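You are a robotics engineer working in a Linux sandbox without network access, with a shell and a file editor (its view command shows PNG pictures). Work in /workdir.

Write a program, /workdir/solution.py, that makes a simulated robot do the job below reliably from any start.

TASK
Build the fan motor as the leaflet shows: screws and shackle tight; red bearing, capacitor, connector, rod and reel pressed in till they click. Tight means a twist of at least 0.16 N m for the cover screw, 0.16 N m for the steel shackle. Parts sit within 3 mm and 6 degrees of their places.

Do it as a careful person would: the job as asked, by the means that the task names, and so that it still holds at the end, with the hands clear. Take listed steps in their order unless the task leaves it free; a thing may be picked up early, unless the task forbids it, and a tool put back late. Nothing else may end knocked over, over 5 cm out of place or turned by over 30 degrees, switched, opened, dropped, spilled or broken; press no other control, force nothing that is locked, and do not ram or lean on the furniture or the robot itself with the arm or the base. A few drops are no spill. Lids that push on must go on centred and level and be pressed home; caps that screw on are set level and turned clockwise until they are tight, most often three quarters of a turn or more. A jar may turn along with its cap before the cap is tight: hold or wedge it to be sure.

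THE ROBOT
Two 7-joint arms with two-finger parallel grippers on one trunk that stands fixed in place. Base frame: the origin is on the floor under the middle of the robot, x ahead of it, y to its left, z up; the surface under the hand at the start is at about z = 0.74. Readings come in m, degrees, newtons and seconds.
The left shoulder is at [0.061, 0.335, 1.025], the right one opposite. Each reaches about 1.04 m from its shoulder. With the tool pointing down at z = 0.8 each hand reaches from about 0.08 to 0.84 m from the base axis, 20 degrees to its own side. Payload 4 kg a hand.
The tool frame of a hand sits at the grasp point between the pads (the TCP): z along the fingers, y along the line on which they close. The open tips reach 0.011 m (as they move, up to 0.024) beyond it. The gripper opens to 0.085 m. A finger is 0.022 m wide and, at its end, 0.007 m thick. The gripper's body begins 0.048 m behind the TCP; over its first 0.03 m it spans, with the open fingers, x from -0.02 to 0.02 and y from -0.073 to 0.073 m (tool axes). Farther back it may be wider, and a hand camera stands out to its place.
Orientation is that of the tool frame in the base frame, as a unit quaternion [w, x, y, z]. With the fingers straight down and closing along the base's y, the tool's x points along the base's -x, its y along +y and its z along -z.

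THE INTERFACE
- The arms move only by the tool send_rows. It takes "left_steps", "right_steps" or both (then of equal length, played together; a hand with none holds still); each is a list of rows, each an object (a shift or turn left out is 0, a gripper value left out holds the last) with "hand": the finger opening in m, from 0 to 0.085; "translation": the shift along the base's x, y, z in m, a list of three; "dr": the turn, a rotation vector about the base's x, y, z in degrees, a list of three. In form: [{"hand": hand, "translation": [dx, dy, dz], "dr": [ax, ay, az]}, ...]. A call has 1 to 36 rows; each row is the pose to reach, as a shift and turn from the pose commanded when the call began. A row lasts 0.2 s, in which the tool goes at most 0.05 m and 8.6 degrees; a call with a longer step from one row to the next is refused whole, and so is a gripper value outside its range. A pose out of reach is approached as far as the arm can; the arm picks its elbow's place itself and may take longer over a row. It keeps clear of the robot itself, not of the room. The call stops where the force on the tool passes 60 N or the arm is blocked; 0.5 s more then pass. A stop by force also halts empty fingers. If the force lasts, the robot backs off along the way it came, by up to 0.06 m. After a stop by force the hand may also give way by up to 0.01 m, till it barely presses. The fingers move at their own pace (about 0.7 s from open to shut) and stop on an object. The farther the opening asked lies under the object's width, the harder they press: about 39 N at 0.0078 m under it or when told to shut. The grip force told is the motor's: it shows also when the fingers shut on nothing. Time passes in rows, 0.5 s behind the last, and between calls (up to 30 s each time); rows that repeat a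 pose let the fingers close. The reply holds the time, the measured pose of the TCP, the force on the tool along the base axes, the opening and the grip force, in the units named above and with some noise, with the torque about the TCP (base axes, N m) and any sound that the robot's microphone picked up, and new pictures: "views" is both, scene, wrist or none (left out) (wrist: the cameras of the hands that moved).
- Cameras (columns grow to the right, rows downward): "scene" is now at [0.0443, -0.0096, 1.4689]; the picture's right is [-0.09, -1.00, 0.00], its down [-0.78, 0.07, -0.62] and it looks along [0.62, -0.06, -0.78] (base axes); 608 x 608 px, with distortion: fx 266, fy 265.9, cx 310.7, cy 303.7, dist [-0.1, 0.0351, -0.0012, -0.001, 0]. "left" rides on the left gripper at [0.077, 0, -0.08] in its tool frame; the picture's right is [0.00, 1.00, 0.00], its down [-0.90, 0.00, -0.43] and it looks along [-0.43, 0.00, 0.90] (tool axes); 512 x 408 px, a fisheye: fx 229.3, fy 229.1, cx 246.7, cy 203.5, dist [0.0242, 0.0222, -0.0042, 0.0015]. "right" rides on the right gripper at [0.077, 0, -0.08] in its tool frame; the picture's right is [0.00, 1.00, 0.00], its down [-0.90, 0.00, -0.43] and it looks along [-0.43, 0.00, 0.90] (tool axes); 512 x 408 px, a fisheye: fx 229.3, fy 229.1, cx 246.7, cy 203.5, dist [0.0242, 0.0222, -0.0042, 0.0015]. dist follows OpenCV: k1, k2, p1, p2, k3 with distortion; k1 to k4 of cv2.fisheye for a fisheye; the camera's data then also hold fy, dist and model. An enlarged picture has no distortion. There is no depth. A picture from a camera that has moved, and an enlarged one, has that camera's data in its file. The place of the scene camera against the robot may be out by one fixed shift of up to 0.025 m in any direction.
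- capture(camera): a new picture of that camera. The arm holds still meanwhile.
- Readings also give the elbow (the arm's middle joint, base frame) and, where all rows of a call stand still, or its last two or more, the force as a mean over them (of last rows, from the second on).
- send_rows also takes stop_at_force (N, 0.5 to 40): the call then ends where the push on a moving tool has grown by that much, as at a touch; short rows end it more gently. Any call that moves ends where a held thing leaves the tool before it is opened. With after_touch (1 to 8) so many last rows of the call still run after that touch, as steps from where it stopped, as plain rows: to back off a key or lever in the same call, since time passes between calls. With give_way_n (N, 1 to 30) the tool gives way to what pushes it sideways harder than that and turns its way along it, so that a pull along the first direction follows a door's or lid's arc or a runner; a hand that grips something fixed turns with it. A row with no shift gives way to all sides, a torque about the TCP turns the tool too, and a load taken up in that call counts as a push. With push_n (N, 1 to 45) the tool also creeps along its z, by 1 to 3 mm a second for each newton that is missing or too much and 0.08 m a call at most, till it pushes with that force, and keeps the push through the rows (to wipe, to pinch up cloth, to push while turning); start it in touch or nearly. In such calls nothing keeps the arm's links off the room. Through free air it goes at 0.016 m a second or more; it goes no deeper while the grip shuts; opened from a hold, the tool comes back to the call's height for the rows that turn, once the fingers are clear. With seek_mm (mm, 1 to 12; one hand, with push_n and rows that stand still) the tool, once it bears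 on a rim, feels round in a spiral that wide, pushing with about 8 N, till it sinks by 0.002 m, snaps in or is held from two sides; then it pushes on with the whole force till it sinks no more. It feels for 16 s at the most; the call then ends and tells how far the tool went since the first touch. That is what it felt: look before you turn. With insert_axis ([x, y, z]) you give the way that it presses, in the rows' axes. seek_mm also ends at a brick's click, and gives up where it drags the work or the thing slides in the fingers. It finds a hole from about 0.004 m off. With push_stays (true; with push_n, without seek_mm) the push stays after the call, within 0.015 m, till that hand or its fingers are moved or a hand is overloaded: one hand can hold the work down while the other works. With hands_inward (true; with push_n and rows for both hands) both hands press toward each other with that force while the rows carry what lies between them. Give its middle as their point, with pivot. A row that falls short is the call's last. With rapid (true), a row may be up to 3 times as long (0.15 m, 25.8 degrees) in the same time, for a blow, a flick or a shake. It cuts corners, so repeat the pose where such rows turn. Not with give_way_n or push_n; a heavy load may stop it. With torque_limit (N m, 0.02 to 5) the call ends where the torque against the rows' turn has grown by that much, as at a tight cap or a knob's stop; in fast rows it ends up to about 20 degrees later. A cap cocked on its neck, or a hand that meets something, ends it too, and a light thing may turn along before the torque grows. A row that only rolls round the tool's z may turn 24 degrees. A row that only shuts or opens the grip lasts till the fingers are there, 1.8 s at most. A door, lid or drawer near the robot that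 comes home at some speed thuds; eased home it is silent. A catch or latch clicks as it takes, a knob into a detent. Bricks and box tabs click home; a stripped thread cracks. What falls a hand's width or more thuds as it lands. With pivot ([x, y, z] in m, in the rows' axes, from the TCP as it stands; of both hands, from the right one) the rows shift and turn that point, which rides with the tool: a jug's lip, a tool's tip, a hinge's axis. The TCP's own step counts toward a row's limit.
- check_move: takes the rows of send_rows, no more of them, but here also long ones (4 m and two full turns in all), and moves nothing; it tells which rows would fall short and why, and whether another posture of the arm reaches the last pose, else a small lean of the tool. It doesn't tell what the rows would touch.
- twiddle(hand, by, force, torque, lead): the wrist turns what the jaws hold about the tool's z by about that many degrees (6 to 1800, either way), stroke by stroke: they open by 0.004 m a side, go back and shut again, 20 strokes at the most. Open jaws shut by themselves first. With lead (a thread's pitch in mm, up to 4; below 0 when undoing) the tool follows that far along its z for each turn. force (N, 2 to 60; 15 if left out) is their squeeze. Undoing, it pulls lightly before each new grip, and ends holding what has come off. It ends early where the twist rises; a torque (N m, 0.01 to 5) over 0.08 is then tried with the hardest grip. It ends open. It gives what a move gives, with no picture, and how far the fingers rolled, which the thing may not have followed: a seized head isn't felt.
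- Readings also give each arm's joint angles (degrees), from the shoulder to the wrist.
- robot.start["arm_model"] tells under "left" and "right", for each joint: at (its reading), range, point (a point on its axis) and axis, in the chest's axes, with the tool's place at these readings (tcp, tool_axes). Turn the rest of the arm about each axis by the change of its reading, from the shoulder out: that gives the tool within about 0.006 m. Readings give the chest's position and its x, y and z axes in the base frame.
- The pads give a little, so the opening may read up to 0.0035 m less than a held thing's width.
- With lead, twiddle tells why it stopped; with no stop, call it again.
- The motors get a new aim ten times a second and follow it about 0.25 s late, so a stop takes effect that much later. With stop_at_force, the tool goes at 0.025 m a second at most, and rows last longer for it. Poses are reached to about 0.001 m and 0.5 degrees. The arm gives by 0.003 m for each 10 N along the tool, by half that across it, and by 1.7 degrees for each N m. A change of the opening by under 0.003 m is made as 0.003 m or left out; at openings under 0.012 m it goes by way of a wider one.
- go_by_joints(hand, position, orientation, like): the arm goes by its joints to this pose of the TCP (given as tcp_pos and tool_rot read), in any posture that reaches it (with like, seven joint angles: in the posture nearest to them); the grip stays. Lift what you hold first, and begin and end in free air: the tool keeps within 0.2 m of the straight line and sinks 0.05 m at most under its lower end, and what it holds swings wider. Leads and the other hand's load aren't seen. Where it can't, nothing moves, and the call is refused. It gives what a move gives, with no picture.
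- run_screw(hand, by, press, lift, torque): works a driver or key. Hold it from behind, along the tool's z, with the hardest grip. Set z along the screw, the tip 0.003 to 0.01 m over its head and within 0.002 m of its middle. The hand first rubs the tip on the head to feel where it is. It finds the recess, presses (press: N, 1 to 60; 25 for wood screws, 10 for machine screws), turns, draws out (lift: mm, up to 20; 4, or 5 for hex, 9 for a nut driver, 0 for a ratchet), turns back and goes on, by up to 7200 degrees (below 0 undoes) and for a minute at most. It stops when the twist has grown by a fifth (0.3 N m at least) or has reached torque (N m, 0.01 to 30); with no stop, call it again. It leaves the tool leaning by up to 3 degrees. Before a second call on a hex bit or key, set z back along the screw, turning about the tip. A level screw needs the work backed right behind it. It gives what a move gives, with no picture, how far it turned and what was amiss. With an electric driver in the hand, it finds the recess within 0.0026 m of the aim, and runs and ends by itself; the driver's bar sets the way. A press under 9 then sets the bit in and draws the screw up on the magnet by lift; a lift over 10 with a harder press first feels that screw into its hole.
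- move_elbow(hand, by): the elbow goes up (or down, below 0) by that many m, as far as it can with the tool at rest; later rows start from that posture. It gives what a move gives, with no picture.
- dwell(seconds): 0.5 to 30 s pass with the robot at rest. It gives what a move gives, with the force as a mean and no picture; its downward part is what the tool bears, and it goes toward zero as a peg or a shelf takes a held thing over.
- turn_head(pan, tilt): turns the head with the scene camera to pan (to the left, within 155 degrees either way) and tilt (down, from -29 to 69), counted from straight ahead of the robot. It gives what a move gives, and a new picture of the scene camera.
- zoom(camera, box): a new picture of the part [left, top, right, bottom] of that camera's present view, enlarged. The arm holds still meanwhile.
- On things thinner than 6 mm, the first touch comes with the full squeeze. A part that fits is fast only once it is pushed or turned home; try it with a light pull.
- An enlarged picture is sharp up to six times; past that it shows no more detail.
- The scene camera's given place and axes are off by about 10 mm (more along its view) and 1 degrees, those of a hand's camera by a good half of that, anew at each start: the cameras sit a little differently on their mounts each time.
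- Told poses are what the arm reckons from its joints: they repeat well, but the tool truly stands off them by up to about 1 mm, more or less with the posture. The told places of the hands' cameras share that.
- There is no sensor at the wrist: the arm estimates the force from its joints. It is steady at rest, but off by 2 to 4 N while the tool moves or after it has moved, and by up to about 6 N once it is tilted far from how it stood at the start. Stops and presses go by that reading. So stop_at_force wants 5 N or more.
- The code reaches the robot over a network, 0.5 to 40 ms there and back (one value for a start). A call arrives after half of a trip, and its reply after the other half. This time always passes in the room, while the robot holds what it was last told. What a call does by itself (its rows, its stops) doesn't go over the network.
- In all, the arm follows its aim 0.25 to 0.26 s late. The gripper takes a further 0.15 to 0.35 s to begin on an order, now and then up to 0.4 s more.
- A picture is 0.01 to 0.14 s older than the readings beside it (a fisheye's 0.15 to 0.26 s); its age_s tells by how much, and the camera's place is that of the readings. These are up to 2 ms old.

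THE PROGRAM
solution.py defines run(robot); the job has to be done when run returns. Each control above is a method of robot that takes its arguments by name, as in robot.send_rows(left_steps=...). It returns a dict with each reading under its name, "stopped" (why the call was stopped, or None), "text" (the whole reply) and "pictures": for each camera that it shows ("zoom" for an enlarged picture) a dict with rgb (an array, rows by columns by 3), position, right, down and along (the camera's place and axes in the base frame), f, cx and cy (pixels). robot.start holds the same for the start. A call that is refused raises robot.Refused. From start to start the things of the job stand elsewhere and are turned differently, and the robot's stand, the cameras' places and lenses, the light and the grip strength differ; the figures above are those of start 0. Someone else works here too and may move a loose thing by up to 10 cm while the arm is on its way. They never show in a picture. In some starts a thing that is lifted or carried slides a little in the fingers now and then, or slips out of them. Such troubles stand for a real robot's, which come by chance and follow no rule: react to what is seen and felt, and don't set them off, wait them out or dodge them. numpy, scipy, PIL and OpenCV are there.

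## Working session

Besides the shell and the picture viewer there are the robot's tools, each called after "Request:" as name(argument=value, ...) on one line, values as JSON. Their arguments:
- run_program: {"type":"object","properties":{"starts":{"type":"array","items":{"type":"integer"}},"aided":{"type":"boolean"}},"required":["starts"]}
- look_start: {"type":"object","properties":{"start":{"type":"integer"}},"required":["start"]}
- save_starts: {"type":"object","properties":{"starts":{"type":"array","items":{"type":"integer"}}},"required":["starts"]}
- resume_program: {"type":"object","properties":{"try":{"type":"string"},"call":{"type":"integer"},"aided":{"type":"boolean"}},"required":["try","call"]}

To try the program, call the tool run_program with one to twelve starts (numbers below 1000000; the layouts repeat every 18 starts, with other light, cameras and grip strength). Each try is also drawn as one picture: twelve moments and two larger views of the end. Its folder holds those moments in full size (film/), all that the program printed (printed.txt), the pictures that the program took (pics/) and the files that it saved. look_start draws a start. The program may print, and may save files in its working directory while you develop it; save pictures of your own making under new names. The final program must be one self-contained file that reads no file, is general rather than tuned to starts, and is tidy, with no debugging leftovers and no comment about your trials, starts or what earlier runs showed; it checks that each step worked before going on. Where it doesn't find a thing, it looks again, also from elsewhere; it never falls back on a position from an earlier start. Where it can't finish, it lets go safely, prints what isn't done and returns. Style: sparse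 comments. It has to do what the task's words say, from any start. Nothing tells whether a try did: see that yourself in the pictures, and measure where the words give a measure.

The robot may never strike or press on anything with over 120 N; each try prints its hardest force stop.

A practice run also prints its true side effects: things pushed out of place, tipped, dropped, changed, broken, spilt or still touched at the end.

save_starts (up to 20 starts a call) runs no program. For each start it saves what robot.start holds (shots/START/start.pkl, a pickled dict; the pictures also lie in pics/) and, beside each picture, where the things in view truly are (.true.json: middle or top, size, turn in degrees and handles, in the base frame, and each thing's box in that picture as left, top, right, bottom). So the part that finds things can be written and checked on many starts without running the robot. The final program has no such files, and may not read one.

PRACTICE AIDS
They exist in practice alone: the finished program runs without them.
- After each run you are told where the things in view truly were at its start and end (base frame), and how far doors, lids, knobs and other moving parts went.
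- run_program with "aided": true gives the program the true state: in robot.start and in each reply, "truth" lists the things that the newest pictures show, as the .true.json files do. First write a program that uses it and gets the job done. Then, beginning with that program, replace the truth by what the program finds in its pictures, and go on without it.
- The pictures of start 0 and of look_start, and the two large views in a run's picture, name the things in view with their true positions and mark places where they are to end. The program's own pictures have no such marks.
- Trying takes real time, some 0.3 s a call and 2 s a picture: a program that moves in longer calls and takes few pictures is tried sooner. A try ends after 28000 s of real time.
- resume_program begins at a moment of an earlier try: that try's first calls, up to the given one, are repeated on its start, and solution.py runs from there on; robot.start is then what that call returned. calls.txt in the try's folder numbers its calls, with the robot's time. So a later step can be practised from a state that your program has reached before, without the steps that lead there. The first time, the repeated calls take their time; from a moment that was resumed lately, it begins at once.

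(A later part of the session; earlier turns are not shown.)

```bash
cd /workdir; cat src/j_job.py
```

```text
# ---------------------------------------------------------------- the job

# Seats are poses on the host. Entries are heights over the seat at which a part meets a narrow fit; it may be let
# go as high as drop, and a part that clicks in stands as high as proud before that.
Step = namedtuple("Step", "name host seats entries drop proud", defaults=(0, 0))
SCREW_TRAVEL, SHACKLE_TRAVEL = 5, 5
LOWER_STEPS = [
    Step("red bearing", "base", [Pose(4 * Z)], (5,), drop=3.2, proud=3),
    Step("ring", "base", [Pose(22 * Z)], (7,), drop=5),
    Step("stator", "base", [Pose(5.5 * Z)], (16, 8.5)),
    Step("spacer", "stator", [Pose(34.4 * Z)], (60,)),
    Step("blue bearing", "stator", [Pose(42.4 * Z)], (52,)),
    Step("cover", "base", [Pose(29 * Z)], (10, 1)),
    *(Step(name, "cover", EARS, (7,), drop=0.5) for name in SCREWS),
]
UPPER_STEPS = [
    Step("bracket", "stator", [Pose(53.5 * Z)], (41,)),
    *(Step(name, "bracket", [Pose((0, POCKETS[name], 9.3))], (4,), proud=2) for name in ("connector", "capacitor")),
    Step("rod", "stator", [Pose(73 * Z)], (21.5,), proud=5),
    Step("canopy", "rod", [Pose(-14.5 * Z)], (97,), drop=26),
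    Step("shackle", "rod", [Pose(125.5 * Z)], (13,), proud=SHACKLE_TRAVEL),
    Step("reel", "shackle", [Pose((-18, 0, 39.5), ON_SIDE)], (28,), proud=3),
]
STEPS = {step.name: step for step in LOWER_STEPS + UPPER_STEPS}
TIGHT = 0.3  # the growth of the torque at which a stroke ends, in newton metres


def misfit(name, pose, seat):
    """How far a part is from a seat, in shares of what may pass."""
    shift = pose(SHAPES[name].middle) - seat(SHAPES[name].middle)
    tilt = min(angle(pose.R[:, 2], way * seat.R[:, 2]) for way in ((1, -1) if name == "reel" else (1,)))
    count = len(SYMMETRIES[name])
    spin = abs(wrap(pose.yaw - seat.yaw, 360 / count)) if count < 24 and name != "shackle" else 0
    limits = {"cover": (3.8, 2, 4, 1.5, 0.9), "ring": (3.2, 2, 4, 1.8, 5), **dict.fromkeys(SCREWS, (3, 1.7, 8, 15, 5))}
    limits = limits.get(name, (4, 2.5, 4, 9 if SHAPES[name].radius < 25 else 5, 5))
    return max(np.divide((norm(flat(shift)), shift[2], -shift[2], tilt, spin), limits))


class Job(Hands):
    def __init__(self, robot):
        super().__init__(robot)
        self.home, self.presses = set(), Counter()
        self.untight, self.driver_plan = list(SCREWS), None

    def seats(self, step):
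        seats = [self.places[step.host] @ seat for seat in step.seats]
        return [seat for seat in seats if step.name not in SCREWS
                or all(norm(seat.p - self.places[name].p) > 20 for name in SCREWS if name in self.mounted)]

    def attempt(self, what, action, tries):
        """Repeats an action till it reports that it is done, emptying the hands after each mishap."""
        for _ in range(tries):
            checkpoint(self, what)  #dev
            try:
                if action():
                    return
            except Trouble as trouble:
                print(f"{what}: {trouble}")
                log("TROUBLE", what, trouble)  #dev
                self.clear_hands()
        raise Trouble(f"{what} did not succeed")

    def clear_hands(self, keep_driver=True):
        for arm in sorted(self.arms, key=lambda arm: arm.load is not None):
            for _ in range(2):
                with contextlib.suppress(Trouble):
                    self.recover(arm, keep_driver)
                    if self.other(arm).load:
                        self.park(arm)
                    break

    def mount(self, step):
        """Takes a part one move nearer to its seat; True once it is seen to sit there."""
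        name = step.name
        self.locate(name, self.seats(step), step.host)
        arm = self.arm_for(self.places[name](SHAPES[name].middle))
        home = name in self.home or not step.proud
        pose = self.places[name] - (0 if home else step.proud / 2) * Z
        seat = min(self.seats(step), key=lambda seat: misfit(name, pose, seat))
        log("misfit", name, misfit(name, pose, seat), pose.p - seat.p, pose.tilt, pose.yaw - seat.yaw, home)  #dev
        in_place = misfit(name, pose, seat) <= (1.5 if name in self.home else 1)
        if in_place and home:
            self.places[name] = Pose(seat.p, turn(Z, pose.yaw)) if name in ("cover", "bracket", "shackle") else seat
            self.mounted.append(name)
            return True
        self.home.discard(name)
        clicks = self.clicks()
        if not in_place or name == "shackle":
            plan = Planner(self.arms, self.bench, name, self.seats(step), step.drop, arm).plan(self.make_ready, step.entries[0])
            log("plan", name, plan.arm.side, plan.final, plan.width, plan.grasp.p, (plan.start @ plan.grasp).R[:, 2], *([(plan.target @ plan.grasp).R[:, 2], plan.target.p] if plan.target else ["ROUGH"]))  #dev
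            arm = plan.arm
            self.pick(plan)
            if not in_place:
                self.lift(arm)
                if not plan.final:
                    self.put_down(arm, plan.target) if plan.target else self.lay_aside(arm)
                    return False
                clicks = self.clicks()
                seat = self.insert(arm, step, self.places[step.host].inv() @ plan.target)
            if name == "shackle":
                self.screw_on_shackle(arm)
                self.home.add(name)
                return False
            self.release(arm, seat)
        if step.proud and self.clicks() == clicks:
            self.press(arm, name, seat)
            self.presses[name] += 1
        if self.clicks() > clicks or self.presses[name] > 2:
            self.home.add(name)
        return False

    def clicks(self):
        return sum(arm.clicks for arm in self.arms)

    def insert(self, arm, step, on_host):
        """Lowers the load into a seat on its host, and returns that seat."""
        shape = SHAPES[step.name]
        large = shape.radius > 55 and step.name != "rod"
        for _ in range(3):
            seat, ground = self.places[step.host] @ on_host, self.bench.relief()
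            tool = seat @ arm.load.pose.inv()
            aside = -0.9 * shape.high[1] * large * flat(tool.R[:, 0])
            over = 18 + max(step.entries[0], *(-ground.widened(6).gap(seat(shape.skin) + shift) for shift in (aside, 0)))
            self.travel(arm, tool + aside + over * Z)
            self.measure_motor(arm)
            if step.host != "cover" and (step.host != "base" or not large):
                middle = (self.places[step.host] @ on_host)(shape.middle)
                self.measure(arm, step.host, np.r_[middle[:2], self.bench.relief().widened(6).at(middle)], 32)
            self.gauge(arm)
            if (self.lower_screw(arm, on_host) if step.name in SCREWS
                    else self.lower(arm, step, self.places[step.host] @ on_host @ arm.load.pose.inv(), over)):
                return self.places[step.host] @ on_host
            arm.move(arm.aim.at_height(tool.p[2] + over), step=15)
        raise Trouble(f"the {step.name} does not go into its place")

    def lower(self, arm, step, tool, over):
        hand_down = -clearance(self.bench.relief(), tool.R, tool.p, arm.load.width, 0.5)[0]
        if hand_down > step.drop + 1.5:
            raise Trouble(f"the fingers are in the way of the {step.name}")
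        end, enough = max(hand_down - 0.5, -3), max(hand_down * (step.drop > 1), step.proud, 0) + 1.8
        arm.move(tool + over * Z, tool + (step.entries[0] + 6) * Z, step=15)
        for entry, below in zip(step.entries, step.entries[1:] + (None,)):
            arm.settle(tool + (entry + 3) * Z)
            log("  settled", arm.pose.p - tool.p, rotvec(arm.pose.R @ tool.R.T), *told(self, step.name, arm.pose @ arm.load.pose, step.host))  #dev
            height, limit = (end, enough) if below is None else (below + 3, below + 4.5)
            for force, seek in ((7, 0), (11, 0), (0, 3), (11, 0), (0, 2), (11, 0)):
                if force:
                    arm.feel(arm.aim.at_height(tool.p[2] + height), force)
                else:
                    reply = arm.send([arm.aim] * 4, push_n=12, seek_mm=seek, insert_axis=[0, 0, -1])
                    log("  seek", reply["text"].split("\n")[0], reply["stopped"])  #dev
                log("  lowered", force, arm.pose.p - tool.p, height, limit, arm.read("wrist_force"))  #dev
                if not self.holds(arm):
                    raise Trouble(f"the {step.name} has left the fingers")
                if arm.pose.p[2] - tool.p[2] < limit:
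                    break
            else:
                return False
        if step.proud and hand_down < -1 and step.name != "shackle":
            arm.send([arm.aim] * 10, push_n=24)
            log("  pushed", arm.pose.p - tool.p, arm.read("wrist_force"), arm.clicks)  #dev
            arm.move(arm.aim + 2 * Z)
        return True

    def sound_ear(self, arm, on_cover, along):
        """Touches an ear beside its hole with the screw's foot, which tells how far that is from the camera."""
        seat, load = self.places["cover"] @ on_cover + 6 * along, arm.load
        arm.move(seat @ load.pose.inv() + 22 * Z, seat @ load.pose.inv() + 12 * Z, step=15)
        arm.feel(seat @ load.pose.inv() + 2 * Z)
        high, ray = arm.pose(load.pose.p)[2] - seat.p[2] - 7, load.pose.p - arm.camera.p
        log("  sounded", high, arm.read("wrist_force"), *told(self, load.name, arm.pose @ load.pose))  #dev
        arm.move(arm.aim + 5 * Z)
        held = load.pose - ray * np.clip(high, -3.5, 3.5) * (abs(high) < 4.3) / min(arm.pose.R[2] @ ray, -0.4 * norm(ray))
        arm.load = load._replace(pose=held, pictured=held)

    def lower_screw(self, arm, on_cover):
        name, ground, cover = arm.load.name, self.bench.relief(), self.places["cover"]
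        out = unit(flat(cover(on_cover.p) - cover.p))
        along, skewed = np.cross(Z, out), EAR_RADIUS * np.radians(wrap(self.places["base"].yaw - cover.yaw, 120))

        def hand_down(seat):
            tool = cover @ seat @ arm.load.pose.inv()
            return -clearance(ground, tool.R, tool.p, arm.load.width, 2)[0] if arm.strain(tool.R, tool.p) < 9 else np.inf

        spun = [(on_cover @ Pose(R=turn(Z, a)), abs(a) / 45) for a in spread(*range(10, 91, 10))]
        on_cover = min(spun, key=lambda option: max(hand_down(option[0]), 0.7) + option[1])[0]
        enough = max(hand_down(on_cover), 1.4) + 0.5
        if enough > 5:
            raise Trouble("the fingers are in the way of the screw")
        self.sound_ear(arm, on_cover, along)
        arm.settle(cover @ on_cover @ arm.load.pose.inv() + 15 * Z)
        self.gauge(arm)
        self.measure(arm, "cover", cover(on_cover.p) + 7 * Z, 14)
        tool = self.places["cover"] @ on_cover @ arm.load.pose.inv()
        arm.settle(tool + 9.5 * Z, lift=0.5)
        hops = [a * along + b * out for a in spread(0.9, 1.8) for b in spread(0.8)]
        for hop in hops[:1] + sorted(hops[1:], key=lambda hop: norm(hop - skewed * along))[:9]:
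            if hop.any():
                arm.move(arm.aim.at_height(tool.p[2] + 4.7), tool + hop + 4.7 * Z, tool + hop + 4.3 * Z)
            for force in (7, 11):
                arm.feel(arm.aim.at_height(tool.p[2] - 1.5), force)
                height = arm.pose.p[2] - tool.p[2]
                log("  hop", hop @ along, hop @ out, skewed, arm.pose.p - tool.p, enough, arm.read("wrist_force"))  #dev
                if height < enough:
                    self.home |= {name} if height < 1.9 else set()
                    return True
            if height > 5.5:
                break
        return False

    def press(self, arm, name, seat):
        """Presses a part home with the shut fingers."""
        top = np.r_[seat(SHAPES[name].middle)[:2], seat(SHAPES[name].corners)[:, 2].max()]
        ground, clicks = self.bench.relief(name), self.clicks()
        tools = [Pose(top + finger_tip(0) * Z, tool_turn(tool_yaw(arm.aim.R) + a)) for a in spread(*range(15, 181, 15))]
        tool = next((q for q in tools if clearance(ground, q.R, q.p, 0, 0, slack=2)[0] > 2 and arm.reaches([q])), None)
        if tool is None:
            raise Trouble(f"the fingers cannot press the {name}")
        self.travel(arm, tool + 14 * Z, 0)
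        arm.settle(tool + 9 * Z)
        arm.feel(tool - 3 * Z)
        log("  on top", arm.pose.p - tool.p)  #dev
        for force in (25, 42):
            arm.send([arm.aim] * 10, push_n=force)
            log("  pressed", arm.pose.p - tool.p, arm.read("wrist_force"), self.clicks() - clicks)  #dev
            if self.clicks() > clicks:
                break
        arm.move(tool + 45 * Z, step=20)
        arm.grip(50)

    # ------------------------------------------------------------ the shackle

    def hold_rod(self, arm):
        """Takes the rod from the side, below the other hand, so that it cannot turn."""
        rod = self.places["rod"]
        turns = [tool_turn(-arm.sign * a, turn(Z, -arm.sign * a) @ unit((1, 0, -dip))) for a in range(30, 121, 15) for dip in (0.2, 0.35)]
        tools = sorted((Pose(rod(93 * Z) - 10 * R[:, 2], R) for R in turns), key=lambda q: arm.strain(q.R, q.p) - q.R[2, 2])
        for tool in tools:
            back = tool.R[:, 2]
            if arm.reaches([Pose(tool.p - 170 * back, arm.park.R).at_height(1060), tool - 170 * back, tool]):
                break
        else:
            raise Trouble("the other hand does not reach the rod")
        arm.move(Pose(tool.p - 170 * back, arm.park.R).at_height(1060), tool - 170 * back, tool - 70 * back, width=50)
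        view = self.sight(arm, "rod", rod(100 * Z), 40)
        tool += refine([view], SHAPES["rod"], rod, 4, (1e3, 1e3, 1e3, 0.1, 0.1, 1e3)).p - rod.p
        arm.move(tool, step=20)
        arm.settle(tool)
        arm.grip(0)
        log("  rod held", arm.width, arm.read("wrist_force"), back, arm.read("joint angles"))  #dev

    def wind_shackle(self, arm):
        """Turns the shackle clockwise, with a new grip after each stroke, till the torque ends two in a row."""
        start = arm.pose @ arm.load.pose
        axis, width, stops = start.p, arm.load.width, 0
        for _ in range(16):
            by = np.clip(arm.roll + 125, 8, 270)
            rows = [arm.aim.turned(turn(Z, -a), axis) - (0.8 + 1.75 * a / 360) * Z for a in np.linspace(0, by, int(by / 8) + 2)]
            stopped = arm.send(rows + rows[-1:], torque_limit=0.9 * TIGHT)["stopped"]
            log("  stroke", by, (arm.pose @ arm.load.pose).p - start.p, stopped and stopped[:40], arm.read("wrist_force"), arm.read("torque")[2], arm.roll, *told(self, "shackle", arm.pose @ arm.load.pose))  #dev
            stops = stops + 1 if "torque" in (stopped or "") else 0
            if stops == 2:
                return
            held = arm.pose + flat(axis - arm.pose(arm.load.pose.p))
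            arm.send([held], 56)
            if arm.roll < -55:
                arm.send([held.turned(turn(Z, a), axis) for a in np.linspace(7.5, 180, 24)])
            arm.grip(0)
            if not width - 3.6 < arm.width < width + 3:
                raise Trouble("the shackle has left the stud")
        raise Trouble("the shackle does not get tight")

    def screw_on_shackle(self, arm):
        holder = self.other(arm)
        try:
            self.hold_rod(holder)
            self.wind_shackle(arm)
        finally:
            if not holder.parked:
                holder.grip(50)
                holder.move(holder.aim - 170 * holder.aim.R[:, 2])
                holder.move(Pose(holder.aim.p, holder.park.R).at_height(1060), holder.park)
            self.release(arm)

    # ------------------------------------------------------------ the screws

    def hand_over(self, giver, toward, grasp=None):
        """Passes the screwdriver to the other hand, which takes it with this grasp or else from behind."""
        taker, shape, axis = self.other(giver), SHAPES["driver"], unit((0, toward, 1))
        R = tool_turn(90 * toward, axis * (1, 1, -1)) @ GRASPS["driver"].R[0].T
        planned = Pose(self.bench.board((-40, -170 * toward, 230)) - 124 * axis, R)
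        grasp = grasp or Pose(180 * Z, R.T @ tool_turn(180, -axis))
        self.travel(giver, planned @ giver.load.pose.inv())
        driver, R = giver.pose @ giver.load.pose, R @ grasp.R
        tool = planned @ grasp + driver(grasp.p[2] * Z) - planned(grasp.p[2] * Z)
        for back, reach in ((130, 0), (55, 5), (15, 2)):
            taker.move(tool - back * R[:, 2], width=56)
            if not reach:
                continue
            view = taker.view(driver(140 * Z), 60).around(driver(140 * Z), 120, [giver.pose(hand_triangles(giver.width))])
            found = refine([view], shape, driver, reach, (0.3, 0.3, 1e3, 0.1, 0.1, 3), driver.R, 9)
            log("  handover", found(grasp.p) - driver(grasp.p), support([view], shape, found))  #dev
            keep("handover", view, [("driver", found)], before=driver)  #dev
            tool += found(grasp.p[2] * Z) - driver(grasp.p[2] * Z)
            driver = found
        taker.settle(tool)
        taker.grip(0)
        log("  taken", taker.width, taker.read("wrist_force"), giver.read("wrist_force"))  #dev
        if not 22 < taker.width < 36 or not self.holds(giver):
            raise Trouble("the other hand missed the screwdriver")
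        giver.grip(56)
        held = taker.pose.inv() @ driver
        giver.load, taker.load = None, Load("driver", taker.width, held, held)
        giver.move(giver.aim - 110 * giver.aim.R[:, 2])
        giver.move(Pose(giver.aim.p, tool_turn(tool_yaw(giver.aim.R))) + 60 * giver.sign * Y, giver.park)
        return taker

    def aim_driver(self, arm, name):
        """Finds the driver's tip, by a touch on the cover and by sight, and returns the middle of the screw's head."""
        cover = self.places["cover"]
        head = self.places[name](SHAPES[name].high[2] * Z)
        R = tool_turn(bearing_of(head - arm.shoulder) + 180)
        plain = cover.p + 46 * turn(Z, 15) @ unit(flat(head - cover.p)) + 24.2 * Z
        self.travel(arm, Pose(plain + 16 * Z - R @ arm.load.pose.p, R))
        if not self.holds(arm) or arm.feel(arm.aim - 32 * Z) < 1:
            raise Trouble("the screwdriver is not where it was in the fingers")
        held = arm.load.pose @ Pose((plain[2] - arm.pose(arm.load.pose.p)[2]) * Z)
        log("  sounded", held.p - arm.load.pose.p, arm.read("wrist_force"))  #dev
        arm.move(arm.aim + 7 * Z)
        view = arm.view(arm.pose(held(8 * Z)), 26)
        held = arm.pose.inv() @ fit_driver(view, arm.pose @ held, arm.pose.p)
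        arm.load = arm.load._replace(pose=held, pictured=held)
        log("  tip", held.p)  #dev
        keep("tip", view, [("driver", arm.pose @ held)])  #dev
        arm.move(Pose(head + 24 * Z - R @ held.p, R))
        self.measure_motor(arm)
        self.measure(arm, name, self.places[name](14 * Z), 20)
        return self.places[name](SHAPES[name].high[2] * Z)

    def drive(self, arm, name):
        """Turns a screw in till the torque ends two strokes in a row; False if the bit needs setting in anew."""
        head = self.aim_driver(arm, name)
        tip, upright = arm.load.pose.p, swing(arm.load.pose.R[:, 2], -Z)
        first = tool_yaw(arm.pose.R) + 136 - arm.roll
        level = self.places["cover"].p[2] + EARS[0].p[2] + SHAPES[name].high[2]

        def at(turned, z):
            R = tool_turn(first - turned) @ upright
            return Pose(np.r_[head[:2], z] - R @ tip, R)

        arm.move(at(0, level + 8))
        arm.settle(at(0, head[2] + 3))
        arm.feel(at(0, level - 9), 6)
        depths, start, stops = [arm.pose(tip)[2]], 0, 0
        log("  on head", arm.pose(tip) - head, depths[0] - level, arm.roll, arm.read("wrist_force"))  #dev
        arm.move(arm.aim + 4 * Z)
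        arm.settle(at(0, depths[0] + 3), lift=0.5)
        while stops < 2 and (len(depths) < 5 or stops or depths[-1] < depths[-4] - 0.6):
            z = min(depths) - (5.5 if depths[1:] else 7)
            arm.send([at(start, z + above) for above in (5, 2.5, 0, 0)])
            stroke = np.linspace(start, 272.4, int((272.4 - start) / 8.4) + 2)[1:]
            stopped = arm.send([at(a, z - 0.002 * (a - start)) for a in stroke], torque_limit=TIGHT)["stopped"]
            turned = wrap(first - tool_yaw(arm.pose.R @ upright.T) - 135) + 135
            log("  stroke", arm.pose(tip) - head, arm.pose(tip)[2] - level, turned, arm.read("wrist_force"), arm.read("torque")[2], arm.roll, stopped and stopped[:60], *told(self, name, self.places[name])[-1:])  #dev
            if arm.pose(tip)[2] < max(z + 1, level - 12) or not self.holds(arm):
                break
            depths.append(arm.pose(tip)[2])
            stops = stops + 1 if "torque" in (stopped or "") else 0
            start, above = (turned + 8) % 90 - 10, depths[-1] + 6
            back = np.linspace(turned - 1, start, int((turned - start) / 8.4) + 2)
            arm.send([at(turned - 1, above - 3)] + [at(a, above) for a in back])
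        arm.move(arm.aim + 25 * Z, step=15)
        sunk = np.clip(level - min(depths) - 2.5, 0, SCREW_TRAVEL)
        self.places[name] = self.places[name].at_height(level - SHAPES[name].high[2] - sunk)
        log("  driven", stops, min(depths) - level)  #dev
        return stops == 2 and sunk > SCREW_TRAVEL - 1.7

    def take_driver(self):
        """Picks the screwdriver up from the side, in a way that can lay it back."""
        self.locate("driver")
        rest = self.driver_plan.target if self.driver_plan else levelled("driver", self.places["driver"])
        plan = Planner(self.arms, self.bench, "driver", [rest], 0, self.arms[1]).plan(self.make_ready, 0)
        self.pick(plan)
        self.lift(plan.arm)
        if not plan.final:
            self.put_down(plan.arm, plan.target) if plan.target else self.lay_aside(plan.arm)
            raise Trouble("the screwdriver needs another grip")
        self.driver_plan = plan
        return plan.arm

    def holder(self):
        return next((arm for arm in self.arms if arm.load), None)

    def drive_screws(self):
        arm = self.holder() or self.take_driver()
        if not arm.holds_from_behind:
            arm = self.hand_over(arm, -arm.sign)
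        for name in list(self.untight):
            if any(self.drive(arm, name) for _ in range(4)):
                self.untight.remove(name)
        return True

    def stow_driver(self):
        """Takes the screwdriver one move nearer to where it lay; True once it is seen there."""
        arm, rest = self.holder(), self.driver_plan.target
        if arm is None:
            self.locate("driver")
            pose, middle = self.places["driver"], SHAPES["driver"].middle
            if norm(pose(middle) - rest(middle)) < 25 and angle(pose.R[:, 2], rest.R[:, 2]) < 14:
                return True
            arm = self.take_driver()
        if arm.holds_from_behind:
            arm = self.hand_over(arm, arm.sign, self.driver_plan.grasp)
        self.put_down(arm, rest)
        return False

    def fit(self, steps):
        for step in steps:
            if step.name not in self.mounted:
                self.attempt(f"fitting the {step.name}", lambda: self.mount(step), 14)

    def build(self):
        self.begin()
        for _ in range(3):
            self.fit(LOWER_STEPS)
            try:
                self.attempt("tightening the screws", self.drive_screws, 5)
            finally:
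                if self.driver_plan:
                    self.attempt("laying the screwdriver back", self.stow_driver, 7)
            if not self.untight:
                return self.fit(UPPER_STEPS)
            self.mounted = [name for name in self.mounted if name not in self.untight]
            self.home -= set(self.untight)
        raise Trouble("the screws do not get tight")


def run(robot):
    job = Job(robot)
    try:
        job.build()
        print("The fan motor is built.")
    except Trouble as trouble:
        missing = [name for name in STEPS if name not in job.mounted]
        print(f"Giving up: {trouble}. Not fitted: {', '.join(missing)}. Not tight: {', '.join(job.untight) or 'nothing'}.")
    if job.bench:
        job.clear_hands(keep_driver=False)
        for arm in job.arms:
            with contextlib.suppress(Trouble):
                job.park(arm)
```

```bash
cd /workdir; cat src/d_arm.py src/i_hands.py
```

```text
# ---------------------------------------------------------------- arms

class Trouble(Exception):
    """A step did not work."""


DOWN = np.diag([-1.0, 1.0, -1.0])
UPPER_ARM, FOREARM, WRIST_TO_TCP = 421.0, 314.0, 309.5
GIVE = 0.3  # millimetres a newton
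Posture = namedtuple("Posture", "elbow wrist distance bend roll")


def tool_turn(yaw, pointing=-Z):
    return swing(-Z, pointing) @ turn(Z, yaw) @ DOWN


def tool_yaw(R):
    return bearing_of((swing(R[:, 2], -Z) @ R @ DOWN)[:, 0])


def between(start, goal, by, count):
    """Poses from start to goal, turning by that much about the vertical."""
    yaw = tool_yaw(start.R)
    return [Pose(start.p + share * (goal.p - start.p),
                 tool_turn(yaw + share * by, start.R[:, 2] + share * (goal.R[:, 2] - start.R[:, 2])))
            for share in np.linspace(0, 1, count + 1)]


def lens_matrix(lens):
    return np.array([[lens["f"], 0, lens["cx"]], [0, lens.get("fy", lens["f"]), lens["cy"]], [0, 0, 1]])


def window(lens, local, radius):
    """The box of a camera's picture that holds a ball, given in the camera's frame."""
    middle, half = local[:2] / local[2], radius / local[2] * np.hypot(1, local[:2] / local[2])
    rim = np.c_[middle + half * np.array([(-1, 0), (0, -1), (1, 0), (0, 1)]), np.ones(4)]
    project = cv2.fisheye.projectPoints if lens.get("model") == "fisheye" else cv2.projectPoints
    pixels = project(rim[None], np.zeros(3), np.zeros(3), lens_matrix(lens), np.array(lens.get("dist", np.zeros(4)), float))[0]
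    size = np.array(lens["rgb"].shape[1::-1])
    corners = np.clip(pixels.reshape(4, 2)[[0, 1, 2, 3], [0, 1, 0, 1]], 0, np.tile(size, 2))
    if local[2] < 10 or min(corners[2:] - corners[:2]) < 12:
        raise Trouble("the place is out of the camera's view")
    return [int(round(c)) for c in corners]


class Arm:
    def __init__(self, robot, side, readings):
        self.robot, self.side, self.readings = robot, side, readings
        self.sign = 1 if side == "left" else -1
        self.lens = robot.start["pictures"][side]
        self.lens_pose = self.pose.inv() @ View(self.lens).told
        self.mount, self.tint = Pose(), 0
        self.aim = self.pose
        self.clicks = 0
        self.load = None
        model = robot.start["arm_model"][side]
        self.shoulder = (np.array(model["point"][1]) + robot.start["chest position"]) * 1000
        self.roll_sign = -np.sign(np.dot(model["axis"][6], model["tool_axes"][2]))
        self.room = 450
        self.park = Pose((330, 450 * self.sign, 1080), tool_turn(180 + 30 * self.sign))

    def read(self, name):
        return np.array(self.readings[f"{self.side}_{name}"], float)

    @property
    def pose(self):
        return Pose(self.read("tcp_pos") * 1000, Rotation.from_quat(np.roll(self.read("tool_rot"), -1)).as_matrix())

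    @property
    def width(self):
        return float(self.read("gripper_width")) * 1000

    @property
    def roll(self):
        """The last joint's angle, counted like the tool's yaw."""
        return self.roll_sign * self.read("joint angles")[6]

    @property
    def parked(self):
        return norm(self.aim.p - self.park.p) < 20

    @property
    def holds_from_behind(self):
        return self.load is not None and self.load.name == "driver" and self.load.pose.R[2, 2] < -0.7

    @property
    def camera(self):
        """The camera's pose in the tool's frame."""
        return self.lens_pose @ self.mount

    def call(self, name, **arguments):
        try:
            reply = getattr(self.robot, name)(**arguments)
        except self.robot.Refused as refusal:
            raise Trouble(f"{name} was refused: {refusal}")
        self.readings.update(reply)
        log_call(self, name, arguments, reply)  #dev
        heard = [line for line in reply["text"].splitlines() if line.startswith("heard")]
        self.clicks += any("snap" in line or "click" in line for line in heard)
        return reply

    def posture(self, R, p):
        """The arm with its elbow up, for poses of the tool."""
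        wrist = p - WRIST_TO_TCP * R[..., 2]
        distance = np.linalg.norm(wrist - self.shoulder, axis=-1, keepdims=True)
        along = (wrist - self.shoulder) / distance
        out = (UPPER_ARM ** 2 - FOREARM ** 2 + distance ** 2) / (2 * distance)
        up = np.sqrt(np.maximum(UPPER_ARM ** 2 - out ** 2, 0)) * unit(Z - along * along[..., 2:])
        elbow = self.shoulder + out * along + up
        x, y, z = np.moveaxis(np.einsum("...i,...ij->...j", unit(wrist - elbow), R), -1, 0)
        return Posture(elbow, wrist, distance[..., 0], np.degrees(np.arccos(np.clip(z, -1, 1))), np.degrees(np.arctan2(y, x)))

    def strain(self, R, p):
        """How awkward tool poses are for this arm; infinite if out of reach."""
        _, wrist, distance, bend, roll = self.posture(R, p)
        reached = (distance > 262) & (distance < 720) & (bend > 24) & (bend < 110) & (abs(roll) < 155)
        reached &= self.sign * wrist[..., 1] < self.room
        return np.where(reached, (roll / 125) ** 4 + ((distance - 490) / 210) ** 6 + (bend / 105) ** 8, np.inf)

    def raise_elbow(self):
        """The elbow drifts sideways as the hand turns; on top it is clear of the room."""
        if norm(self.read("elbow") * 1000 - self.posture(self.pose.R, self.pose.p).elbow) > 55:
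            self.call("move_elbow", hand=self.side, by=0.3)

    def unflip(self):
        """A way that passes close by the wrist's straight posture can leave it bent the other way."""
        if self.read("joint angles")[5] < 0:
            self.send(between(self.aim, self.aim.at_height(1080), 0, 12)[1:])
            rotation = Rotation.from_matrix(tool_turn(180 - 14 * self.sign))
            self.call("go_by_joints", hand=self.side, position=[0.4, 0.25 * self.sign, 1.1],
                      orientation=np.roll(rotation.as_quat(), 1).tolist(), like=[0, 0, 0, 100, 0, 80, 0])
            self.aim = self.pose
            log("unflipped", self.read("joint angles"))  #dev

    def route(self, goals, step=45, swivel=7.5, start=None):
        """Poses through the goals, turning the way round that the wrist allows."""
        poses, at = [], start or self.aim
        roll = self.posture(at.R, at.p).roll
        if start is None:
            roll = self.roll + wrap(roll - self.roll)
        for goal in goals:
            by = wrap(tool_yaw(goal.R) - tool_yaw(at.R))
            roll += wrap(np.diff([self.posture(q.R, q.p).roll for q in between(at, goal, by, 8)])).sum()
            if abs(roll) > 180 and abs(by) > 25 or abs(roll) > 215:
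                by, roll = by + wrap(roll) - roll, wrap(roll)
            samples = between(at, goal, by, 12)
            turning = 12 * max(norm(rotvec(b.R @ a.R.T)) for a, b in zip(samples, samples[1:]))
            poses += between(at, goal, by, int(np.ceil(max(norm(goal.p - at.p) / step, turning / swivel, 1))))[1:]
            at = goal
        return poses

    def rows(self, poses, width=None):
        hand = {} if width is None else {"hand": float(np.clip(width, 0, 85)) / 1000}
        return {self.side + "_steps": [{"translation": ((q.p - self.aim.p) / 1000).tolist(),
                                        "dr": rotvec(q.R @ self.aim.R.T).tolist(), **hand} for q in poses]}

    def reaches(self, goals):
        try:
            return "every row is in reach" in self.call("check_move", **self.rows(self.route(goals, 400, 50)))["text"]
        except Trouble:
            return False

    def send(self, poses, width=None, **options):
        reply = self.call("send_rows", **self.rows(poses, width), **options)
        astray = norm(self.pose.p - poses[-1].p) > 15 or norm(rotvec(self.pose.R @ poses[-1].R.T)) > 6
        self.aim = self.pose if reply["stopped"] or astray else poses[-1]
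        if "push_n" in options:
            self.aim = self.pose - GIVE * max(self.read("wrist_force")[2], 0) * Z
        return reply

    def move(self, *goals, width=None, step=45):
        far = norm(goals[-1].p - self.aim.p) > 10
        for corners in (goals, goals[-1:]):
            poses = self.route(corners, step) + [goals[-1]]
            drift = np.cumsum([angle(a.R[:, 2], b.R[:, 2]) / 27 + norm(rotvec(b.R @ a.R.T)) / 150 + 1 / 32
                               for a, b in zip([self.aim] + poses, poses)])
            for _, stage in itertools.groupby(zip(drift.astype(int), poses), key=lambda pair: pair[0]):
                stopped = self.send([pose for _, pose in stage], width)["stopped"]
                if stopped:
                    raise Trouble(f"the {self.side} arm stopped: {stopped}")
                if drift[-1] > 0.6:
                    self.raise_elbow()
            if not far or norm(self.pose.p - goals[-1].p) < 3:
                return
            log("    off", self.pose.p - goals[-1].p)  #dev
            self.aim = self.pose
        if norm(self.pose.p - goals[-1].p) > 8:
            raise Trouble(f"the {self.side} arm fell short")

    def feel(self, goal, force=7):
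        """Moves slowly toward a pose till the hand touches something; returns the way that is left."""
        self.send((self.route([goal], 5) + [goal])[:36], stop_at_force=force)
        return norm(goal.p - self.pose.p)

    def settle(self, goal, lift=1.0):
        """Reaches a pose closely: a fading sway frees the joints from sticking."""
        for _ in range(3):
            fading = [goal.turned(turn(Z, 0.4 * a), goal.p) + np.multiply((1, 1, lift), a)
                      for a in (1.6, -1.3, 1, -0.75, 0.5, -0.25, 0, 0)]
            self.send(self.route([goal], 20)[:-1] + fading)
            self.aim = self.pose
            if norm(self.pose.p - goal.p) < 0.35:
                break

    def grip(self, width):
        self.send([self.aim], width)

    def seeing(self, eye, R):
        """The tool's pose that puts the camera at a point."""
        return Pose(eye - R @ self.camera.p, R)

    def view(self, point, radius):
        local = (self.pose @ self.camera).inv()(point)
        reply = self.call("zoom", camera=self.side, box=window(self.lens, local, radius))
        return View(reply["pictures"]["zoom"], self.mount, self.pose(hand_triangles(self.width)), self.tint)
# ---------------------------------------------------------------- picking up and putting down

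# Poses in the tool's frame: the one believed, and the one that the picture gave when it was last taken.
Load = namedtuple("Load", "name width pose pictured")


def fit_held(view, name, expected, tool, width, search):
    """The pose of a thing between the pads, where it may have turned a little and sunk."""
    if name in SCREWS:
        return fit_held_screw(view, expected, tool)
    shape, pads = SHAPES[name], tool((finger_tip(width) - 4) * Z)
    apt = np.array([4 if name == "ring" else 1.2, 2.5 if name in ("stator", "rod") else 5, 4, 0.7, 0.4, 3])
    firm, pivot = 0.25 / (apt * np.repeat([np.radians(shape.radius), 1], 3)) ** 2, expected.inv()(pads)

    def merit(pose, slack):
        change = np.r_[rotvec(pose.R @ expected.R.T) @ tool.R, (pose(pivot) - pads) @ tool.R]
        return support([view], shape, pose, slack) - 0.02 * np.log1p((change / apt) ** 2).sum()

    starts = [expected]
    if search:
        turns = [np.eye(3)] + [turn(tool.R[:, k], a * apt[k]) for k in range(3) for a in spread(0.6, 1.2, 2, 3)[1:]]
        slid = [expected.turned(R, pads) - down * Z for R in turns for down in (0, 2, 4.5, 7, 10)]
        starts += sorted(slid, key=lambda pose: -merit(pose, 1))[:4]
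    fits = [refine([view], shape, pose, 1.5 if search else 0.6, firm, tool.R, 7, expected, pivot) for pose in starts]
    return max(fits, key=lambda pose: merit(pose, 0.3))


def fit_held_screw(view, expected, tool):
    """The pose of a screw between the pads, where it turns easily; its height is kept."""
    shape, head, across = SHAPES["screw"], 13.5 * Z, tool.R[:, 1]
    skew = np.cross(across, expected.R[:, 2])
    if norm(skew) > 0.7:
        turns = [turn(across, a) @ turn(skew, b) for a in range(-36, 37, 3) for b in spread(4, 8, 12)]
    else:
        turns = [turn(tool.R[:, 0], a) @ turn(tool.R[:, 2], b) for a, b in itertools.product(spread(5, 10, 15), repeat=2)]

    def merit(pose):
        change = np.r_[angle(pose.R[:, 2], expected.R[:, 2]), (pose(head) - expected(head)) @ tool.R]
        return support([view], shape, pose) - 0.02 * np.log1p((change / (6, 1, 0.6, 2)) ** 2).sum()

    swept = sweep(view, shape, [expected.turned(R, expected(head)) for R in turns], 3.5, 0.2)
    starts = [expected] + [pose for _, pose in swept[:12]]
    firm = (0.002, 0.002, 0.002, 0.01, 0.01, 0.5)
    return max((refine([view], shape, pose, 0.7, firm, rounds=5, pivot=head) for pose in starts), key=merit)


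def fit_driver(view, expected, grip):
    """The pose of the screwdriver, turned about the grip so that the wings of its bit match a picture."""
    shape = SHAPES["bit"]
    spun = [expected @ Pose(R=turn(Z, a)) for a in range(0, 90, 6)]
    fits = [refine([view], shape, pose, 0.6, (0.3, 0.3, 0, 0, 0, 1e3), pivot=4 * Z)
            for _, pose in sweep(view, shape, spun, 10, 0.2)[:5]]
    tip = max(fits, key=lambda pose: support([view], shape, pose)).p
    return expected.turned(swing(expected.p - grip, tip - grip), grip)


def widest_play(ground, name, tool, width, most):
    """How far each finger can open beyond a thing, with some room to spare."""
    for play in np.arange(most, 3, -1.5):
        if clearance(ground, tool.R, tool.p, width, play, slack=2)[0] > floor_margin(name) - 1:
            return play
    return 3


class Hands(Workshop):
    def recheck(self, arm, name, pose):
        """The pose of a thing right under the hand, if it is still there."""
        shape, point = SHAPES[name], pose(SHAPES[name].middle)
        piece = self.finder.piece(arm.view(point, min(shape.radius + 14, 115)), name, point, 12)
        slid = [found for _, found in sweep(piece, shape, [pose], 5, np.clip(shape.radius / 25, 0.4, 1))]
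        fits = [refine([piece], shape, start, 1.8, (1e3, 1e3, 0.01, 0, 0, 1e3)) for start in [pose] + slid]
        score, found = max(((likeness(piece, name, fit), fit) for fit in fits), key=lambda f: f[0])
        log("  recheck", name, score, found.p - pose.p)  #dev
        keep("recheck", piece, [(name, found)], before=pose)  #dev
        if score < 0.8 * LIKELY:
            raise Trouble(f"the {name} is no longer where it was")
        self.places[name] = found
        return found

    def pick(self, plan):
        arm, name, ground = plan.arm, plan.name, self.bench.relief(plan.name)
        tool = plan.start @ plan.grasp
        room = clearance(ground, tool.R, tool.p, plan.width, 3)[0]
        self.travel(arm, way_in(tool, 45), plan.width + 2 * widest_play(ground, name, tool, plan.width, 9))
        pose = self.recheck(arm, name, plan.start)
        tool = pose @ plan.grasp
        arm.move(way_in(tool, 40))
        if all(arm.feel(way_in(tool, 3), force) > 2.5 for force in (7, 10)):
            raise Trouble(f"the fingers met something on the way to the {name}")
        arm.settle(way_in(tool, 2.5), lift=0.4)
        if room < 1.2:
            touched = arm.feel(tool - 4 * Z, 6) > 0.9
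            higher = (arm.pose.p[2] - tool.p[2] + room) * touched
            log("  touch", higher, room, arm.read("wrist_force"))  #dev
            arm.move(arm.aim.at_height(tool.p[2] + higher + 1.0 - room))
            pose = self.recheck(arm, name, pose)
            arm.settle(pose @ plan.grasp + (np.clip(higher, -2.5, 2.5) + 0.5 - room) * Z, lift=0)
        else:
            arm.move(tool)
        self.close_on(arm, name, plan.width, pose)

    def lift(self, arm):
        arm.move(way_in(arm.aim, 30), step=15)

    def close_on(self, arm, name, width, pose):
        """Grips a thing and measures how it sits between the pads."""
        shape = SHAPES[name]
        arm.grip(0)
        log("  grip", name, arm.width, width, arm.pose.p, arm.pose.R[:, 2], *told(self, name, pose))  #dev
        if not width - 3.6 < arm.width < width + 1.8:
            raise Trouble(f"the fingers did not close on the {name}")
        del self.places[name]
        view = self.sight(arm, name, pose(shape.middle), min(shape.radius + 10, 100))
        pose = refine([view], shape, pose, 2, (0.3, 0.3, 0.01, 0, 0, 100))
        pictured = fit_held(view, name, pose, arm.pose, width, False)
        pose = pictured if name in SCREWS else pose
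        arm.load = Load(name, width, arm.pose.inv() @ pose, arm.pose.inv() @ pictured)
        log("  held", arm.load.pose(shape.middle), arm.load.pictured(shape.middle), pose.tilt, support([view], shape, pictured))  #dev
        keep("held", view, [(name, pose)])  #dev

    def holds(self, arm):
        return arm.load is not None and arm.width > arm.load.width - 4.5

    def gauge(self, arm):
        """Notes how far the load has slid in the fingers."""
        load, tool = arm.load, arm.pose
        if not self.holds(arm):
            raise Trouble(f"the {load.name} has left the fingers")
        shape, expected = SHAPES[load.name], tool @ load.pictured
        view = arm.view(expected(shape.middle), min(shape.radius + 16, 100))
        found = fit_held(view, load.name, expected, tool, load.width, True)
        shift = np.linalg.norm(view.project(found(shape.skin)) - view.project(expected(shape.skin)), axis=1)
        shift = shift.mean() / view.scale(found.p)
        log("  gauge", shift, tool.inv()(found(shape.middle)) - load.pictured(shape.middle), rotvec(tool.R.T @ found.R @ load.pictured.R.T), support([view], shape, found), arm.width)  #dev
        keep("gauge", view, [(load.name, found)], before=expected)  #dev
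        if shift > 0.15 or load.name in SCREWS:
            pictured = tool.inv() @ found
            arm.load = load._replace(pose=pictured @ load.pictured.inv() @ load.pose, pictured=pictured)
        log("  in hand", *told(self, load.name, arm.pose @ arm.load.pose))  #dev

    def release(self, arm, lands=None):
        load, ground = arm.load, self.bench.relief()
        arm.grip(load.width + 2 * widest_play(ground, load.name, arm.pose + 2 * Z, load.width, 6))
        self.places[load.name], arm.load = lands or arm.pose @ load.pose, None
        arm.move(way_in(arm.aim, 45), step=20)

    def put_down(self, arm, target):
        self.travel(arm, target @ arm.load.pose.inv() + 25 * Z)
        self.gauge(arm)
        tool = target @ arm.load.pose.inv()
        arm.move(tool + 12 * Z)
        arm.feel(tool - 3 * Z, 6)
        arm.move(arm.aim + 0.6 * Z)
        log("  put", (arm.pose @ arm.load.pose).p - target.p)  #dev
        self.release(arm, target)

    def lay_aside(self, arm):
        """Puts the load down on a free place; what would stand on end is leant over."""
        load, ground, options = arm.load, self.bench.relief(), []
        shape = SHAPES[load.name]
        on_end = arm.holds_from_behind or load.name in SCREWS and (arm.pose @ load.pose).tilt > 150
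        places = free_places(ground, self.bench.board, min(shape.radius, 80), 3)
        for place, yaw, lean in itertools.product(places, range(-180, 180, 30), (-60, 60) if on_end else (0,)):
            target = Pose(R=turn(Z, yaw) @ arm.pose.R @ turn(Y, lean) @ load.pose.R)
            target += place - target(shape.middle)
            target -= ground.gap(target(shape.skin)) * Z
            tool = target @ load.pose.inv()
            hand_down = max(-clearance(ground, tool.R, tool.p, load.width, 3)[0], 0)
            options.append((arm.strain(tool.R, tool.p) + abs(yaw) / 60 + hand_down, target + hand_down * Z))
        for cost, target in sorted(options, key=lambda option: option[0])[:5]:
            if cost < 25 and arm.reaches([target @ load.pose.inv()]):
                return self.put_down(arm, target)
        arm.feel(arm.aim - 170 * Z)
        self.release(arm)

    def recover(self, arm, keep_driver):
        """Empties a hand without dropping anything and lifts it clear."""
        arm.aim = arm.pose
        if arm.load and not self.holds(arm):
            shape, last = SHAPES[arm.load.name], arm.pose @ arm.load.pose
            self.places[arm.load.name] = self.bench.relief().rest(shape, last.R, last(shape.middle))
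            arm.load = None
        if arm.load:
            self.lift(arm)
            if not (keep_driver and arm.holds_from_behind):
                self.lay_aside(arm)
        elif not arm.parked:
            if arm.read("grasp_force") > 5 and arm.width > 2:
                arm.grip(arm.width + 10)
            arm.move(arm.aim - 60 * arm.aim.R[:, 2] if arm.aim.R[2, 2] > -0.45 else way_in(arm.aim, 30), step=20)
```

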